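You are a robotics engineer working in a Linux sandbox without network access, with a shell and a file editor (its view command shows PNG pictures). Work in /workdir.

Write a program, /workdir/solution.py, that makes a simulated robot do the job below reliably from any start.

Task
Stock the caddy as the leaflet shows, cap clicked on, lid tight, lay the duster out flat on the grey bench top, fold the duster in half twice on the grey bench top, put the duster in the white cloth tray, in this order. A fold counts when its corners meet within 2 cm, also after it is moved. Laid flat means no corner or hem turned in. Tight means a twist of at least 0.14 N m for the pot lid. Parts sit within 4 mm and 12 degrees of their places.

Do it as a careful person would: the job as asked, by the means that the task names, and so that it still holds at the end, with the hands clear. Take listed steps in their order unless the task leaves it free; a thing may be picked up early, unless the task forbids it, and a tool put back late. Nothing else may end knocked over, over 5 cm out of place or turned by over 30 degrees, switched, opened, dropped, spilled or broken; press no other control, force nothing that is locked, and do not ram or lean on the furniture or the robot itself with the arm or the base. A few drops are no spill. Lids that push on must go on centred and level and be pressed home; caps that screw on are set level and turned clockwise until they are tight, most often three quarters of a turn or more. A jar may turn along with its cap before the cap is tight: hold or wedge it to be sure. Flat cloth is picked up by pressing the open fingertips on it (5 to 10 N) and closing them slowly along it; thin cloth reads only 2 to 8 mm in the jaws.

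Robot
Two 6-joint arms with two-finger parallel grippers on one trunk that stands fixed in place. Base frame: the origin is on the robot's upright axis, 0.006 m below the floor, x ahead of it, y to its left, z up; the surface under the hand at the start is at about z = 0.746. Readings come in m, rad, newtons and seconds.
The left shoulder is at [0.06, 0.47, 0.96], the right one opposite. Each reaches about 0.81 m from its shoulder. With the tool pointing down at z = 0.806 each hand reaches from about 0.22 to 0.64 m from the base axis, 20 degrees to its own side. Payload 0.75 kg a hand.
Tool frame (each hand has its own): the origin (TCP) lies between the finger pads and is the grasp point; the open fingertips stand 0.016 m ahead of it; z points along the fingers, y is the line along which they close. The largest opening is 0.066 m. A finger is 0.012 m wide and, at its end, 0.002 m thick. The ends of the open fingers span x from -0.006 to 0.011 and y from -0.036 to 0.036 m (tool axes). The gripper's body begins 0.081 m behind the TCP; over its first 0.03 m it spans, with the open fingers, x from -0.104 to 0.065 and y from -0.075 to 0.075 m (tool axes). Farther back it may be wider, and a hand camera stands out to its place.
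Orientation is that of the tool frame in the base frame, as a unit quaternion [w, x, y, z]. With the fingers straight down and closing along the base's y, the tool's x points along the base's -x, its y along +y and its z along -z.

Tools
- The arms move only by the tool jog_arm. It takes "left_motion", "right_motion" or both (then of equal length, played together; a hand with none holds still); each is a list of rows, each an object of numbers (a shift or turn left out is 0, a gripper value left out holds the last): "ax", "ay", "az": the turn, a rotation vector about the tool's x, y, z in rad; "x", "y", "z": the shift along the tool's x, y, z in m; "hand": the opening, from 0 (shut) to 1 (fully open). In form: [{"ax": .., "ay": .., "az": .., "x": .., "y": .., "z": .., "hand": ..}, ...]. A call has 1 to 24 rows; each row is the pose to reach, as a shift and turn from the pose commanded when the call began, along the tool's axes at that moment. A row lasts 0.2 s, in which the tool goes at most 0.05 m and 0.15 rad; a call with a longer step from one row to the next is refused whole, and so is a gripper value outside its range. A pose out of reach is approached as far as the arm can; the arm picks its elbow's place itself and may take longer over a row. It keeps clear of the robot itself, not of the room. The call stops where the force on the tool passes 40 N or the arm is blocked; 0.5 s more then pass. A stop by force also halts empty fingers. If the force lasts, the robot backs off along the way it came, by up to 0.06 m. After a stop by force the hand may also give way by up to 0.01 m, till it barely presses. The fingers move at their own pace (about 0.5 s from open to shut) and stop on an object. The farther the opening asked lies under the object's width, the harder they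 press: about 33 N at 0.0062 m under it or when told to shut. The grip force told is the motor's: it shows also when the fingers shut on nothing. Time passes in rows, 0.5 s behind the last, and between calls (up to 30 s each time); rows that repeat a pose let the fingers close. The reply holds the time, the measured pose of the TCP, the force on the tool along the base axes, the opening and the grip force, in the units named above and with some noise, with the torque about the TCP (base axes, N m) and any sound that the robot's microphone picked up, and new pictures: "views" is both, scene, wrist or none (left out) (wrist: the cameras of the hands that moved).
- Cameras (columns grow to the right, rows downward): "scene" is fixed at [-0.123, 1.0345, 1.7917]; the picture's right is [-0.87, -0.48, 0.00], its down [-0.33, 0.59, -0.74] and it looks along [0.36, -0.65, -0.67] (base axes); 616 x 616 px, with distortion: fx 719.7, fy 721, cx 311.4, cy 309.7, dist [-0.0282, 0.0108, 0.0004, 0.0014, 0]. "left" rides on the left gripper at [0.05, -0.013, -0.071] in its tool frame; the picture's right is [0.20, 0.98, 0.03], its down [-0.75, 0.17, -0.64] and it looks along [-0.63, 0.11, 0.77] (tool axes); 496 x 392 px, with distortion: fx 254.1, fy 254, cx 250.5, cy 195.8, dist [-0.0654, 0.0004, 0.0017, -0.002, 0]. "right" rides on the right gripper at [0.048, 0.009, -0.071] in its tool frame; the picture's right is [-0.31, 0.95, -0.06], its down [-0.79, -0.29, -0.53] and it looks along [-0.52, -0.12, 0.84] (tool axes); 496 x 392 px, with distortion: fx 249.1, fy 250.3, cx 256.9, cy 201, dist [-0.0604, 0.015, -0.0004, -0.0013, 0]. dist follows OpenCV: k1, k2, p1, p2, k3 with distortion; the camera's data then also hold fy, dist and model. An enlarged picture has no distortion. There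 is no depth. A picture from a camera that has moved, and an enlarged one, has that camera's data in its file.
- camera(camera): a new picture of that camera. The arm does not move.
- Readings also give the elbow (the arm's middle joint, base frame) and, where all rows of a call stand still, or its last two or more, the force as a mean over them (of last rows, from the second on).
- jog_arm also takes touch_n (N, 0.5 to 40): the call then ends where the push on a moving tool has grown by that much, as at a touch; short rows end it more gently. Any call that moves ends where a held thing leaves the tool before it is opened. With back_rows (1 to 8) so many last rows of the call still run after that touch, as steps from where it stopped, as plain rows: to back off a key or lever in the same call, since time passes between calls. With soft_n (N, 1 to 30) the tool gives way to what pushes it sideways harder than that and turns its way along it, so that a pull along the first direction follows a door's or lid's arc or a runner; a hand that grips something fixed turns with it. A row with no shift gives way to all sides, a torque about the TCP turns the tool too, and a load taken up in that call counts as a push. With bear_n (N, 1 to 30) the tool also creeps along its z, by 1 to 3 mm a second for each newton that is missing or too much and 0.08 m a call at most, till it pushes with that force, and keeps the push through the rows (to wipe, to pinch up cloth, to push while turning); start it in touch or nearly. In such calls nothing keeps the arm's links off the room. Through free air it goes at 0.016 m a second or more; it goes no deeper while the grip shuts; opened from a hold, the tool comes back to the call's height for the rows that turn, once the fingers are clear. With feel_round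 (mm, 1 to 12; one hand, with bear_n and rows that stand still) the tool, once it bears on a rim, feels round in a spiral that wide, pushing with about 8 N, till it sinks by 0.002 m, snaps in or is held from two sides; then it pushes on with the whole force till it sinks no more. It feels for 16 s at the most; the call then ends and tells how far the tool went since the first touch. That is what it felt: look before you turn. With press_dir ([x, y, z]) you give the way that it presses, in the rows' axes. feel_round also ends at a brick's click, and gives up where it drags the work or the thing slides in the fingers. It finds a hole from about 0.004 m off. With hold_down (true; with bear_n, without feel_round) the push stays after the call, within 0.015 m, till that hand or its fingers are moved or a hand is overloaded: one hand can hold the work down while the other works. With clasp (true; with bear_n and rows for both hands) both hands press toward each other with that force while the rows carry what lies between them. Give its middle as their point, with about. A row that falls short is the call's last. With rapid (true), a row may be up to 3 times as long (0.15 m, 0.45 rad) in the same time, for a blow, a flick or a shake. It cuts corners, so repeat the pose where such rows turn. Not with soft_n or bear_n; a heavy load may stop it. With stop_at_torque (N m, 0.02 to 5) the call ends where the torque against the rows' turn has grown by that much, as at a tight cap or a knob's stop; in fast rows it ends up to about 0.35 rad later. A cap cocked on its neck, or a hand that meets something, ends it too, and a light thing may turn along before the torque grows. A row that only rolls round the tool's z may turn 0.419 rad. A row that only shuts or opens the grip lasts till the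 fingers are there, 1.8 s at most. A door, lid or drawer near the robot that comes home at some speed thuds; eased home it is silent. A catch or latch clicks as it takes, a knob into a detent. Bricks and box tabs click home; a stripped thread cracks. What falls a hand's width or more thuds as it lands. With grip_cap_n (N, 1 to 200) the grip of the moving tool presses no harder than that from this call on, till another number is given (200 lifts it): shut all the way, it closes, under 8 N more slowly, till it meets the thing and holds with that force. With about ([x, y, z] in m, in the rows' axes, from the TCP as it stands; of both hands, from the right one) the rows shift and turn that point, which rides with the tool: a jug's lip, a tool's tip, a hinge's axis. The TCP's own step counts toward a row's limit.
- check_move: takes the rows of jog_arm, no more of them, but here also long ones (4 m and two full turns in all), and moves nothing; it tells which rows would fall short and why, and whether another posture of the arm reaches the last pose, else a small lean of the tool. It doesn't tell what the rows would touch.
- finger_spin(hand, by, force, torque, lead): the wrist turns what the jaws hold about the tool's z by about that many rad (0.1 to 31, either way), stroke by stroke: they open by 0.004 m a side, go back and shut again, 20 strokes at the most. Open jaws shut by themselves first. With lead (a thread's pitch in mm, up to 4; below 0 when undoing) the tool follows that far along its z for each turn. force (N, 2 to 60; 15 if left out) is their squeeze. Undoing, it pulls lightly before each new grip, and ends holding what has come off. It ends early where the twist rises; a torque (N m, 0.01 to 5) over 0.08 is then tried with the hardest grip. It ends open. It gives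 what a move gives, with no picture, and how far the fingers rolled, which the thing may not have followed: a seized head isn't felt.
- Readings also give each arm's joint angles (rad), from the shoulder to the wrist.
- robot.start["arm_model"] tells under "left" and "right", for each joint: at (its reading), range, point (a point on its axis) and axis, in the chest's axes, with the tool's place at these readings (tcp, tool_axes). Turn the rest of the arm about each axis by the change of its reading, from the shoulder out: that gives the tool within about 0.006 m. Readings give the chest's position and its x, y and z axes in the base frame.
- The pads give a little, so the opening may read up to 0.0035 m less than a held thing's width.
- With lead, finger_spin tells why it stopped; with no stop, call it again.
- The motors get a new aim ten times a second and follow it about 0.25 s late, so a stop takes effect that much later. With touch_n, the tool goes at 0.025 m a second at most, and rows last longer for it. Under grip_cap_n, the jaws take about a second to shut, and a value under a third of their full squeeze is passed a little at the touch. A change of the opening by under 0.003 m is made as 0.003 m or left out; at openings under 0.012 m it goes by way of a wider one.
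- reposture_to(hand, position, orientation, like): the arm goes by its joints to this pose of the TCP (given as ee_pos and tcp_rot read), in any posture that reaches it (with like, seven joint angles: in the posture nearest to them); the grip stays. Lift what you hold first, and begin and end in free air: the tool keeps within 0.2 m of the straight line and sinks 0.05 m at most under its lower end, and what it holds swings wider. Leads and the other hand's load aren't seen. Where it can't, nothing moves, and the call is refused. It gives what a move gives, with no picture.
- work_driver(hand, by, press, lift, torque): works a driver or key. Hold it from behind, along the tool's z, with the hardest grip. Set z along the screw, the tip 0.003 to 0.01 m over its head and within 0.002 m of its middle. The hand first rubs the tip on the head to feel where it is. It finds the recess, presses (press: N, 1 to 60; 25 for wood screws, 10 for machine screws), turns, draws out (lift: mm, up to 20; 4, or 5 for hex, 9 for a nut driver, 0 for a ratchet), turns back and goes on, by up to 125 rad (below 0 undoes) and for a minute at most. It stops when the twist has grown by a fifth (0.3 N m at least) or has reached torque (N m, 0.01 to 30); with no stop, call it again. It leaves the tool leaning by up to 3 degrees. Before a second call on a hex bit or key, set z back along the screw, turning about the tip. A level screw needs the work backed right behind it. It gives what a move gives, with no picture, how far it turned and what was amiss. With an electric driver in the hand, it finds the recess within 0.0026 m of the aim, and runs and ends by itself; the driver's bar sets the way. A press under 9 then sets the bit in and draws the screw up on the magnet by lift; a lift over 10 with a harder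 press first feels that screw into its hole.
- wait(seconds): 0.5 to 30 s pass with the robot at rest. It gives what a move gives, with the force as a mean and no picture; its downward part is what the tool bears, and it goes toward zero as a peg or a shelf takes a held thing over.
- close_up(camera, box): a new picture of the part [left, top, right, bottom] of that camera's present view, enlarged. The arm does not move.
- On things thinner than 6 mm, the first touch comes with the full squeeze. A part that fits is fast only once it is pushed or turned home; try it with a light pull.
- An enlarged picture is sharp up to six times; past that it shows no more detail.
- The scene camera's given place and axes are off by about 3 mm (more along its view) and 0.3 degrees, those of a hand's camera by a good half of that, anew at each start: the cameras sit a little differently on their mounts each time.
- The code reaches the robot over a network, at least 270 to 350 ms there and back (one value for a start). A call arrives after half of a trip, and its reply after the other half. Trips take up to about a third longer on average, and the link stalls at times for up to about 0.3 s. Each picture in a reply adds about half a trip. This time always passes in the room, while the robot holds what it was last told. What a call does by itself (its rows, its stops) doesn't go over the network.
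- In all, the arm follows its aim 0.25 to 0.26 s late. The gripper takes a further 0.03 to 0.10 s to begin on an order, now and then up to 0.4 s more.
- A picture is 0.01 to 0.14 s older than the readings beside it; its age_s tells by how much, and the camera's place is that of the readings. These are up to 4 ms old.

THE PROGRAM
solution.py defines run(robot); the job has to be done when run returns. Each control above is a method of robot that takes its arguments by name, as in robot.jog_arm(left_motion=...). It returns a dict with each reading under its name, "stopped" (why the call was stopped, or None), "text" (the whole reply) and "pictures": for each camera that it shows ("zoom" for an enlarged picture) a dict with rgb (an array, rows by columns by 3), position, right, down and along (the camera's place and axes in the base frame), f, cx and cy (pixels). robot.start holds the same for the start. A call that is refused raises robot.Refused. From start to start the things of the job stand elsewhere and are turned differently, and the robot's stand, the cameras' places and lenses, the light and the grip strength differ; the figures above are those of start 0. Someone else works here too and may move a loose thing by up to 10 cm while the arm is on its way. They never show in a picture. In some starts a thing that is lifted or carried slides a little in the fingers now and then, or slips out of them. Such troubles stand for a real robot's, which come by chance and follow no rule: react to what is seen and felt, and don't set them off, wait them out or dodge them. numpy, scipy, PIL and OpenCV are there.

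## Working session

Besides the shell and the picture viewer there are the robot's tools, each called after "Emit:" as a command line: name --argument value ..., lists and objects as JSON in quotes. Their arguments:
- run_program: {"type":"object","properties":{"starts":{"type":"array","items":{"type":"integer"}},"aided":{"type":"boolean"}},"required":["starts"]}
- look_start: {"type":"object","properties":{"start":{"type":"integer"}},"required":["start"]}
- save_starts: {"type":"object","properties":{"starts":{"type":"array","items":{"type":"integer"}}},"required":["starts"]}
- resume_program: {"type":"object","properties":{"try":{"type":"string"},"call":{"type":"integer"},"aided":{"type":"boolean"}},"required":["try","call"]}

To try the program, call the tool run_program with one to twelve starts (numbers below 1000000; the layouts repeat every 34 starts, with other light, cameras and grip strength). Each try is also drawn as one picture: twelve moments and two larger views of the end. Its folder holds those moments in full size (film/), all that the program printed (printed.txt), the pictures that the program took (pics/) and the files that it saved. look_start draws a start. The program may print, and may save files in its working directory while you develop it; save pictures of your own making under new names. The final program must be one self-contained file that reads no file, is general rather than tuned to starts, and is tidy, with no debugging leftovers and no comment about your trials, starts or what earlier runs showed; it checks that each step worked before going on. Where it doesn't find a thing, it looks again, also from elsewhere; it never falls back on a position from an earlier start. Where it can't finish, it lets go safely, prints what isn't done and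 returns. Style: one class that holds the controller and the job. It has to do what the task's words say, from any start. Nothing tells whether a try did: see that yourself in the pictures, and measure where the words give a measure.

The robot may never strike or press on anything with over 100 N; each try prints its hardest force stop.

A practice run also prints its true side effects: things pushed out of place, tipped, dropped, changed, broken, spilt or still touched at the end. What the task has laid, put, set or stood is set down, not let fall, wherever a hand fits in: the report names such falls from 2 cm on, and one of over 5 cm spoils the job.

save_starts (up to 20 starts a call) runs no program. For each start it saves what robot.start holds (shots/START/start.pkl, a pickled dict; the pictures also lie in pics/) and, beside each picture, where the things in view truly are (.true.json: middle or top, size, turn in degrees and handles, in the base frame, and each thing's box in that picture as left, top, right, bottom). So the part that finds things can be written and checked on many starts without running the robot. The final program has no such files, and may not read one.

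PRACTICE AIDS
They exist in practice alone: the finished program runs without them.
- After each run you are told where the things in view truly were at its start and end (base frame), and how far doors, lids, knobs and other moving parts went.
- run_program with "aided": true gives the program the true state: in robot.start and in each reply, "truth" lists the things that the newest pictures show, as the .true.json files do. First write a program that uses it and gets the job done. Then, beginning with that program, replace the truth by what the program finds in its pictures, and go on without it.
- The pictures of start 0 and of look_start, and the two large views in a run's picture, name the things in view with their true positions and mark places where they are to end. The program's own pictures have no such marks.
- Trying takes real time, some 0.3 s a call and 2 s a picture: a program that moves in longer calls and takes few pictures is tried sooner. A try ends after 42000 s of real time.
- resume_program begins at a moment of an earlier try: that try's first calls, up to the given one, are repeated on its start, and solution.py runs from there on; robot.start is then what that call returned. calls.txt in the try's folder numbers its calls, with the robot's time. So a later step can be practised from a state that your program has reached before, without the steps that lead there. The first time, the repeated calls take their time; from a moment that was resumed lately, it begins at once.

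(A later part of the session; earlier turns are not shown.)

View /workdir/tmp/o.png

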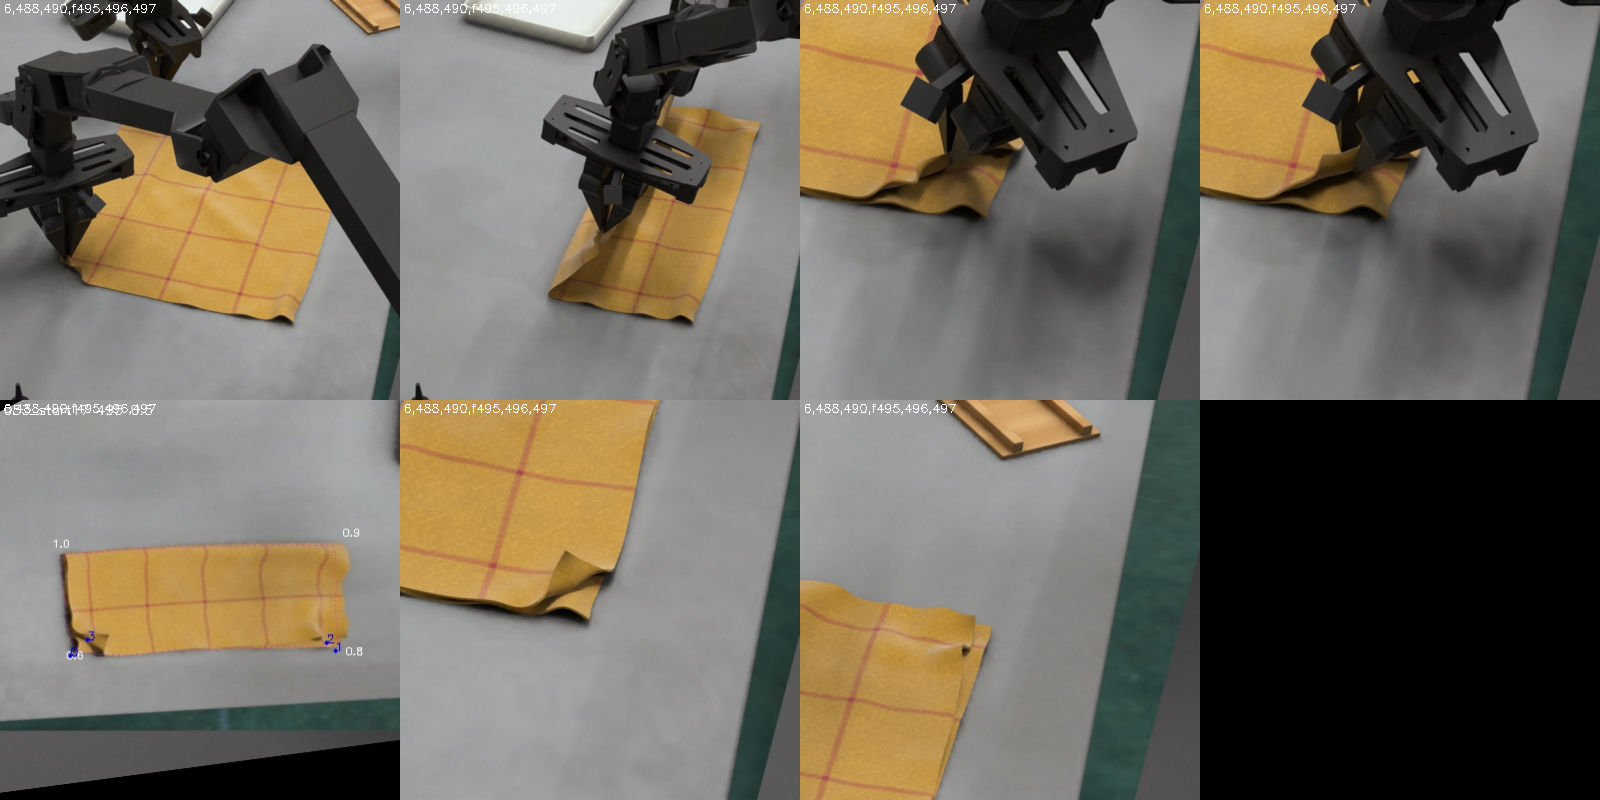

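```bash
cd /workdir && wc -l src/*.py && cat src/10_head.py src/30_control.py
```

```text
   281 src/10_head.py
   433 src/20_vision.py
   185 src/30_control.py
    86 src/35_plan.py
   234 src/40_look.py
   187 src/50_find.py
   488 src/60_stock.py
   420 src/70_cloth.py
    78 src/90_job.py
  2392 total
"""Stock the mould care caddy, then spread, fold and put away the duster.

All lengths are in metres and all poses are 4 x 4 matrices.  The work frame is
the base frame as the scene camera sees it; both arms are calibrated into it by
looking at the caddy, whose shape is known.
"""
import functools
import itertools

import cv2
import numpy as np
from scipy import ndimage
from scipy.optimize import least_squares

EX, EY, UP = np.eye(3)
HANDS = ("left", "right")
OTHER = {"left": "right", "right": "left"}

# The arms.  The left one counts its three rolling joints the other way round.
SENSE = {"left": -1.0, "right": 1.0}
SHOULDER = {"left": np.array([0.06, 0.47, 0.96]), "right": np.array([0.06, -0.47, 0.96])}
UPPER_ARM, FOREARM, HAND_LENGTH, ELBOW_SET = 0.30586, 0.3, 0.19975, 0.19595
JOINTS = [0, 1, 3, 4, 5, 6]
JOINT_LOW = np.array([-2.2, -1.2, 0.5, -2.85, 0.22, -2.85])
JOINT_HIGH = np.array([2.2, 1.14, 2.72, 2.85, 2.0, 2.85])
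JOINT_SPARE = np.array([0.5, 0.075, 0.15, 0.18, 0.15, 0.18])
FRICTION_LAG = np.array([0.0025, 0.012, 0.0075, 0.005, 0.004, 0.0035])
GRAVITY_LAG = np.array([0.0, 0.01, 0.008, 0.0, 0.003, 0.0])
STIFFNESS = np.array([150.0, 265.0, 227.0, 78.0, 37.0, 10.0])
PLATFORM_EDGE, PLATFORM_TOP = 0.172, 0.885
OPENING = 0.066
TIP = 0.016
TIPS = np.array([0.003, 0.0, TIP])
PADS = np.array([0.003, 0.0, 0.01])

# The things.  Each has its origin in the middle of its foot and z along its axis.
BENCH_HEIGHT = 0.74
BENCH_SIZE = (1.18, 0.68)
TRAY_SIZE = (0.24, 0.19, 0.025)
DUSTER_SIZE = np.array([0.272, 0.354, 0.0])
REST_SIZE = (0.08, 0.13, 0.012)
REST_PLATE, REST_RAIL, RAIL_AT = (0.08, 0.13, 0.004), (0.008, 0.13, 0.012), 0.028
LEAFLET_WIDTH = 0.42
LEAFLET_RISE = np.array([0.0, 0.146, 0.267])
CADDY_SIZE = (0.19, 0.096, 0.03)
BOXES = {"caddy": CADDY_SIZE, "tray": TRAY_SIZE, "rest": REST_SIZE, "duster": (0.19, 0.19, 0.055)}
HOLES = {"pot": (0.058, 0.018, 0.023), "oil": (-0.005, 0.018, 0.01485),
         "can": (-0.064, 0.018, 0.01835), "stone": (0.058, -0.031, 0.00935),
         "rod": (-0.005, -0.031, 0.00785), "brush": (-0.064, -0.031, 0.00835)}
RADIUS = {"can": 0.0175, "oil": 0.014, "pot": 0.022, "cap": 0.0175, "lid": 0.0235,
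          "brush": 0.007, "rod": 0.006, "stone": 0.006}
HEIGHT = {"can": 0.101, "oil": 0.1, "pot": 0.052, "cap": 0.027, "lid": 0.0125,
          "brush": 0.112, "rod": 0.11, "stone": 0.1}
GRIP_AT = {"can": 0.064, "oil": 0.046, "pot": 0.037, "cap": 0.014, "lid": 0.009,
           "brush": 0.072, "rod": 0.086, "stone": 0.078}
TOW_AT = {"can": 0.054, "lid": 0.006}
LOW_GRIP_AT = {"brush": 0.038, "rod": 0.048, "stone": 0.042}
# The parts in the leaflet's order: their hole, and the heights of their foot when it
# is home, when it meets the rim and when it is clear of what it goes into or onto.
SEATS = {"can": ("can", 0.007, 0.03, 0.03), "oil": ("oil", 0.007, 0.03, 0.03),
         "pot": ("pot", 0.007, 0.03, 0.03), "cap": ("can", 0.087, 0.094, 0.108),
         "lid": ("pot", 0.0535, 0.059, 0.059), "brush": ("brush", 0.007, 0.03, 0.03),
         "rod": ("rod", 0.007, 0.03, 0.03), "stone": ("stone", 0.007, 0.03, 0.03)}
STANDING = ("leaflet", "duster", "tray", "rest", "lid", "cap", "can", "oil", "pot")
LEANS = (0.0, 0.2, -0.2, 0.35, -0.4, 0.5, 0.65, 0.8, 0.95)
# Coloured bands: radius, from, to, colour, whether the lower and the upper face have it too.
BANDS = {"can": [(0.0176, 0.025, 0.074, "green", False, False), (0.005, 0.101, 0.101, "any", False, True)],
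         "oil": [(0.014, 0.001, 0.058, "orange", True, True)],
         "pot": [(0.017, 0.052, 0.052, "yellow", False, True)],
         "cap": [(0.0175, 0.0, 0.0265, "green", True, True)],
         "lid": [(0.0235, 0.0, 0.012, "red", True, True)]}
# The bars: number of sides, length of the sided part, its colour.
BARS = {"brush": (8, 0.08, "red"), "rod": (6, 0.11, "brass"), "stone": (4, 0.1, "slate")}
BRISTLES = [(0.0062, 0.086, 0.112, "brass", False, True)]
# Colours after white balance: hue and its tolerance in degrees, least saturation.
HUES = {"blue": (216, 26, 0.28), "green": (136, 32, 0.2), "red": (1, 22, 0.33),
        "orange": (28, 19, 0.38), "yellow": (42, 21, 0.3), "wood": (34, 24, 0.2), "brass": (42, 21, 0.56),
        "cloth": (38, 30, 0.3)}
LOOK_ALIKES = (("can", "cap"), ("oil", "pot", "rest", "rod"), ("pot", "duster"), ("lid", "brush"))


# ---------------------------------------------------------------- geometry

def unit(v):
    v = np.asarray(v, float)
    return v / (np.linalg.norm(v, axis=-1, keepdims=True) + 1e-12)


def length(v):
    return np.linalg.norm(v, axis=-1)


def flat(v):
    return np.asarray(v) * [1.0, 1.0, 0.0]


def bearing(v):
    return np.arctan2(v[1], v[0])


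def heading(angle):
    return np.stack([np.cos(angle), np.sin(angle), np.zeros_like(angle, float)], -1)


def wrap(angle):
    return (angle + np.pi) % (2 * np.pi) - np.pi


def ramp(value, start, end):
    return np.clip((value - start) / (end - start), 0.0, 1.0)


def turn(vector):
    return cv2.Rodrigues(np.array(vector, float))[0]


def turn_vector(rotation):
    axis = (rotation - rotation.T)[[2, 0, 1], [1, 2, 0]] / 2
    cosine = (np.trace(rotation) - 1) / 2
    if cosine < -0.9:
        return cv2.Rodrigues(np.array(rotation))[0].ravel()
    return unit(axis) * np.arctan2(length(axis), cosine) if length(axis) > 1e-4 else axis


def about_z(angle):
    c, s = np.cos(angle), np.sin(angle)
    return np.array([[c, -s, 0.0], [s, c, 0.0], [0.0, 0.0, 1.0]])


def about_y(angle):
    c, s = np.cos(angle), np.sin(angle)
    return np.array([[c, 0.0, s], [0.0, 1.0, 0.0], [-s, 0.0, c]])


def swing(start, end):
    """The shortest rotation that takes one direction to another."""
    axis = np.cross(unit(start), unit(end))
    return turn(unit(axis) * np.arctan2(length(axis), unit(start) @ unit(end)))


def pose(rotation, place):
    result = np.eye(4)
    result[:3, :3], result[:3, 3] = rotation, place
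    return result


def inverse(frame):
    return pose(frame[:3, :3].T, -frame[:3, 3] @ frame[:3, :3])


def carry(frame, points):
    return np.asarray(points) @ frame[:3, :3].T + frame[:3, 3]


def shifted(frame, by):
    return pose(frame[:3, :3], frame[:3, 3] + by)


def hinge(rotation, pivot):
    return pose(rotation, pivot - rotation @ pivot)


def nudge(six):
    return pose(turn(six[:3]), six[3:6])


def six_of(frame):
    return np.r_[turn_vector(frame[:3, :3]), frame[:3, 3]]


def between(start, end, part):
    return start @ nudge(part * six_of(inverse(start) @ end))


def pointing_down(yaw, lean=0.0, toward=None):
    """A tool orientation: the camera faces along yaw, the fingers lean toward a bearing."""
    side = np.cross(heading(yaw if toward is None else toward), UP)
    return turn(lean * side) @ about_z(yaw) @ np.diag([-1.0, 1.0, -1.0])


def box_corners(size):
    """The corners of a box that stands on the origin, the upper four first, clockwise."""
    signs = [(1, 1), (1, -1), (-1, -1), (-1, 1)]
    return np.array([[x / 2, y / 2, z] for z in (1, 0) for x, y in signs]) * size


def segment_gap(points, start, end):
    along = end - start
    part = np.clip(((points - start) * along).sum(-1) / ((along ** 2).sum(-1) + 1e-12), 0, 1)
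    return length(points - start - part[..., None] * along)


def arm_frames(hand, q):
    """The elbow's place and the tool's pose at these joint angles."""
    sense = SENSE[hand]
    waist = about_z(sense * q[0])
    forearm = waist @ about_y(q[1] + q[2])
    tool = forearm @ about_z(sense * q[3]) @ about_y(q[4]) @ about_z(sense * q[5])
    elbow = SHOULDER[hand] + UPPER_ARM * waist @ about_y(q[1] + ELBOW_SET)[:, 2]
    return elbow, pose(tool, elbow + FOREARM * forearm[:, 2] + HAND_LENGTH * tool[:, 2])


def forward(hand, q):
    return arm_frames(hand, q)[1]


def backward(hand, tool):
    """Joint angles for a tool pose, elbow up; out of reach the arm comes out straight."""
    sense = SENSE[hand]
    wrist = tool[:3, 3] - HAND_LENGTH * tool[:3, 2] - SHOULDER[hand]
    cosine = (wrist @ wrist - UPPER_ARM ** 2 - FOREARM ** 2) / (2 * UPPER_ARM * FOREARM)
    bend = np.arccos(min(max(cosine, -1.0), 1.0))
    rise = (np.arctan2(np.hypot(wrist[0], wrist[1]), wrist[2])
            - np.arctan2(FOREARM * np.sin(bend), UPPER_ARM + FOREARM * np.cos(bend)))
    rest = (about_z(bearing(wrist)) @ about_y(rise + bend)).T @ tool[:3, :3]
    return np.array([sense * bearing(wrist), rise - ELBOW_SET, bend + ELBOW_SET,
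                     sense * bearing(rest[:, 2]), np.arccos(min(max(rest[2, 2], -1.0), 1.0)),
                     sense * np.arctan2(rest[2, 1], -rest[2, 0])])


def joint_rates(hand, q, point=(0.0, 0.0, 0.0)):
    """How the tool turns, and a point that rides with it moves, with each joint."""
    here = forward(hand, q)
    moved = [forward(hand, q + 1e-5 * step) for step in np.eye(6)]
    return np.array([np.r_[turn_vector(tool[:3, :3] @ here[:3, :3].T), carry(tool, point) - carry(here, point)]
                     for tool in moved]).T / 1e-5


def joint_room(q):
    """How far a posture stays inside the range that the arm works well in."""
    return min((q - JOINT_LOW).min(), (JOINT_HIGH - q).min())


@functools.lru_cache(maxsize=None)
def hand_points(width):
    """Points on the hand's surface, in tool axes, at this opening."""
    sections = np.array([(-0.06, -0.026, 0.027, 0.007, 0.028), (-0.04, -0.026, 0.027, 0.007, 0.026),
                         (-0.02, -0.017, 0.016, 0.004, 0.019), (-0.003, -0.009, 0.012, 0.0, 0.01),
                         (0.007, -0.005, 0.01, 0.0, 0.005), (TIP, 0.0, 0.007, 0.0, 0.002)])
    half = []
    for z in np.arange(TIP, -0.06, -0.0065):
        back, front, inner, outer = (np.interp(z, sections[:, 0], column) for column in sections.T[1:])
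        half += [(x, width / 2 + outer, z) for x in np.linspace(back, front, int((front - back) / 0.008) + 2)]
        half += [(x, width / 2 + y, z) for x in (back, front) for y in (inner, (inner + outer) / 2)]
    half += itertools.product((-0.022, 0.0, 0.022), (0.0, 0.025, 0.05, 0.076), (-0.073, -0.098))
    half += itertools.product((0.045, 0.064), (0.0, 0.027), (-0.072, -0.09))
    half += [(x, y, z) for y in (0.0, 0.025) for x, z in
             [(-0.04, -0.086), (-0.07, -0.112), (-0.09, -0.103), (-0.106, -0.096), (-0.116, -0.118),
              (-0.075, -0.137), (-0.035, -0.17), (0.03, -0.17)]]
    return np.vstack([half, np.array(half) * [1, -1, 1]])


def grip_of(along, lean, ahead=0.0):
    """The pose in the tool's frame of a thing that is held so far from its foot, at this lean."""
    rotation = about_y(lean) @ np.diag([-1.0, 1.0, -1.0])
    return pose(rotation, PADS + ahead * UP - along * rotation[:, 2])


def body_points(name):
    """Points on the surface of a round thing."""
    ring = RADIUS[name] * heading(np.arange(8) * np.pi / 4)
    return np.vstack([ring + part * HEIGHT[name] * UP for part in (0.0, 0.25, 0.5, 0.75, 1.0)])


def distance_to(name, frame, points):
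    """How far points are from a thing; below zero inside it."""
    x, y, z = carry(inverse(frame), points).T
    if name in RADIUS:
        radius = RADIUS[name] + 0.001 * (name in BARS)
        if name == "oil":
            radius = np.interp(z, (0.06, 0.072, 0.081, 0.084), (radius, 0.009, 0.009, 0.005))
        gaps = [np.hypot(x, y) - radius, z - HEIGHT[name], -z]
    elif name == "leaflet":
        slope = unit(LEAFLET_RISE)
        gaps = [np.abs(x) - LEAFLET_WIDTH / 2, z * slope[1] - y * slope[2] - 0.005, z - LEAFLET_RISE[2]]
    else:
        size = BOXES[name]
        gaps = [np.abs(x) - size[0] / 2, np.abs(y) - size[1] / 2, z - size[2]]
        if name == "rest":
            gaps[2] = np.clip(np.abs(np.abs(x) - RAIL_AT) - REST_RAIL[0] / 2, gaps[2], z - REST_PLATE[2])
    return np.linalg.norm(np.maximum(gaps, 0), axis=0) + np.minimum(np.max(gaps, 0), 0)

class Job:
    """The controller of both arms and the job that they do."""

    def __init__(self, robot):
        self.robot = robot
        self.now = dict(robot.start)
        pictures = robot.start["pictures"]
        self.wide = dict(pictures)
        self.grey = {kind: np.full(3, 155.0) for kind in itertools.product(pictures, (False, True))}
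        self.scene_frame = camera_pose(pictures["scene"])
        self.q = {hand: self.read_joints(hand) for hand in HANDS}
        self.aim = {hand: self.q[hand] - GRAVITY_LAG for hand in HANDS}
        self.going = {hand: np.zeros(6) for hand in HANDS}
        self.sag = {hand: GRAVITY_LAG for hand in HANDS}
        self.stand = {hand: np.eye(4) for hand in HANDS}
        self.zero = {hand: np.zeros(6) for hand in HANDS}
        self.mount = {hand: inverse(self.tool(hand)) @ camera_pose(pictures[hand]) for hand in HANDS}
        self.told_mount = dict(self.mount)
        self.level = BENCH_HEIGHT
        self.bench = None
        self.place = {}
        self.seated = []
        self.held = {hand: None for hand in HANDS}
        self.lost = {}
        self.mishaps = 0
        self.lid_turn = 0.0
        self.stocker = "left"
        self.site = None
        self.crease = None

    # ------------------------------------------------------------ readings

    def call(self, control, **arguments):
        reply = getattr(self.robot, control)(**arguments)
        self.now.update(reply)
        for hand in HANDS:
            if hand + "_ee_pos" in reply:
                self.q[hand] = self.read_joints(hand)
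        return reply

    def read_joints(self, hand):
        """The joint readings, sharpened by the tool's position, which is told more finely."""
        q = np.array(self.now[hand + "_joint angles"])[JOINTS]
        rates = joint_rates(hand, q)[3:]
        miss = np.array(self.now[hand + "_ee_pos"]) - forward(hand, q)[:3, 3]
        return q + rates.T @ np.linalg.solve(rates @ rates.T + 0.1 * np.eye(3), miss)

    @staticmethod
    def sharpen(hand, q, tool):
        """The joint readings near q that give this reading of the tool's pose."""
        weights = np.repeat([0.3, 1.0], 3)
        here = inverse(forward(hand, q))
        rates = np.array([six_of(here @ forward(hand, q + 1e-5 * step)) for step in np.eye(6)]) * weights / 1e-5
        return q + np.linalg.solve(rates @ rates.T + 1e-4 * np.eye(6), rates @ (six_of(here @ tool) * weights))

    def tool(self, hand, q=None):
        """Where the tool truly is, now or at these joint readings."""
        return self.stand[hand] @ forward(hand, (self.q[hand] if q is None else q) + self.zero[hand])

    def posture(self, hand, tool):
        """The joint readings at which the tool truly has this pose."""
        return backward(hand, inverse(self.stand[hand]) @ tool) - self.zero[hand]

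    def width(self, hand):
        return self.now[hand + "_grip_width"]

    def force(self, hand):
        return np.array(self.now[hand + "_wrist_force"])

    # ------------------------------------------------------------ motion

    def lead(self, hand, path):
        """Aims that run ahead of a joint path by what gravity and friction will hold each joint back."""
        anchor, aims = self.q[hand], []
        for q in path:
            moved = ((q - anchor) * self.going[hand] > 0) | (np.abs(q - anchor) > 0.35 * FRICTION_LAG)
            self.going[hand] = np.where(moved, np.sign(q - anchor), self.going[hand])
            anchor = np.where(moved, q, anchor)
            aims.append(q - self.sag[hand] + self.going[hand] * FRICTION_LAG)
        return np.array(aims)

    def strain(self, hand, q, force):
        """How far the aims must lie beyond a posture for the fingers to push straight down."""
        return -force * joint_rates(hand, q + self.zero[hand], PADS)[5] / STIFFNESS

    def play(self, aims, widths=None, **options):
        """Send joint aims for one or both arms as rows; gives the last reply."""
        aims = {hand: np.clip(path, JOINT_LOW - JOINT_SPARE, JOINT_HIGH + JOINT_SPARE) for hand, path in aims.items()}
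        count = max(len(path) for path in aims.values())
        frames = {hand: [forward(hand, q) for q in [self.aim[hand], *path] + [path[-1]] * (count - len(path))]
                  for hand, path in aims.items()}
        rows = {hand: [] for hand in aims}
        for i in range(count):
            steps = [six_of(inverse(path[i]) @ path[i + 1]) for path in frames.values()]
            pieces = int(max(max(length(step[:3]) / 0.148, length(step[3:]) / 0.049) for step in steps)) + 1
            for hand, path in frames.items():
                opening = (widths or {}).get(hand)
                opening = opening if opening is None else np.broadcast_to(opening, count)[i]
                rows[hand] += [(between(path[i], path[i + 1], (k + 1) / pieces), opening) for k in range(pieces)]
        origin = {hand: path[0] for hand, path in frames.items()}
        total = len(next(iter(rows.values())))
        for chunk in np.array_split(np.arange(total), -(-total // 24)):
            motions = {}
            for hand in aims:
                motions[hand + "_motion"] = [self.row(inverse(origin[hand]) @ rows[hand][i][0], rows[hand][i][1])
                                             for i in chunk]
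                origin[hand] = rows[hand][chunk[-1]][0]
            reply = self.call("jog_arm", **motions, **options)
            reply["whole"] = not reply["stopped"] and "out of reach" not in reply["text"]
            if not reply["whole"]:
                break
        for hand, path in aims.items():
            self.aim[hand] = np.array(path[-1])
            if not reply["whole"]:
                self.aim[hand], self.sag[hand], self.going[hand] = self.q[hand], GRAVITY_LAG, np.zeros(6)
        return reply

    @staticmethod
    def row(step, opening=None):
        row = dict(zip(("ax", "ay", "az", "x", "y", "z"), map(float, six_of(step))))
        if opening is not None:
            row["hand"] = float(np.clip(opening / OPENING, 0, 1))
        return row

    def follow(self, paths, widths=None, touching=False):
        """Move one or both arms along joint paths; in free air, learn how far they sag."""
        if any(q[1] > JOINT_HIGH[1] + 0.1 or q[2] < JOINT_LOW[2] - 0.2 for path in paths.values() for q in path):
            raise RuntimeError("a way leads out of reach")
        reply = self.play({hand: self.lead(hand, path) for hand, path in paths.items()}, widths)
        if reply["stopped"]:
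            raise RuntimeError(reply["stopped"])
        if reply["whole"] and not touching:
            for hand in paths:
                sag = self.q[hand] - self.aim[hand] + self.going[hand] * FRICTION_LAG
                self.sag[hand] = sag - 0.5 * np.clip(sag - self.sag[hand], -0.005, 0.005)
                if (np.abs(sag - GRAVITY_LAG) > 0.025 + 2 * GRAVITY_LAG).any():
                    self.note('RESYNC', hand, sag * 1000)  #D
                    self.aim[hand], self.sag[hand] = self.aim[hand] + sag - GRAVITY_LAG, GRAVITY_LAG

    @staticmethod
    def eased(rows):
        """The parts of a way that its rows reach, with a soft start and end."""
        steps = np.r_[0.5, np.ones(max(0, int(np.ceil(rows - 1.25)))), 0.55, 0.2]
        return np.cumsum(steps) / steps.sum()

    def joint_path(self, hand, start, end, step=0.045):
        frames = [forward(hand, q) for q in np.linspace(start, end, 7)]
        moves = np.array([six_of(inverse(a) @ b) for a, b in zip(frames, frames[1:])])
        rows = max(6 * length(moves[:, :3]).max() / 0.14, 6 * length(moves[:, 3:]).max() / step,
                   np.abs(end - start).max() / 0.25)
        return [start + part * (end - start) for part in self.eased(rows)]

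    def straight_path(self, hand, start, end, step=0.02):
        move = six_of(inverse(start) @ end)
        rows = max(length(move[:3]) / 0.12, length(move[3:]) / step)
        return [self.posture(hand, between(start, end, part)) for part in self.eased(rows)]

    def slide(self, hand, goal, step=0.02, width=None, touching=False):
        self.follow({hand: self.straight_path(hand, self.tool(hand), goal, step)}, {hand: width}, touching)

    def approach(self, hand, goal, gaps, way=-UP):
        """Near a pose by stages, so that the arm learns its lag without turning back."""
        for gap in gaps:
            self.slide(hand, shifted(goal, -gap * way), 0.012)
            miss = goal[:3, 3] - gap * way - self.tool(hand)[:3, 3]
            if length(miss) > 0.018 or (miss @ way > 0.005 and -self.force(hand) @ way > 8):
                raise RuntimeError("something is in the hand's way")

    def set_jaws(self, hand, width):
        return self.play({hand: [self.aim[hand]]}, {hand: width})

    def stir(self, hand, radius):
        """Swing the fingertips once round by the wrist alone."""
        tool = forward(hand, self.aim[hand])
        wrist = carry(tool, -HAND_LENGTH * UP)
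        swings = radius / (HAND_LENGTH + 0.03) * heading(np.arange(10) * 0.7 + 900 * radius)
        self.play({hand: [backward(hand, hinge(turn(way), wrist) @ tool) for way in swings] + [self.aim[hand]]})

    def push(self, hand, force):
        """Push straight down for a moment; gives what was heard."""
        aim, strain = self.aim[hand], self.strain(hand, self.q[hand], force)
        parts = np.r_[np.linspace(0, 1, int(force / 3) + 2)[1:], 1, 1, 0.5, 0]
        return self.play({hand: aim + np.outer(parts, strain)})["text"]
```

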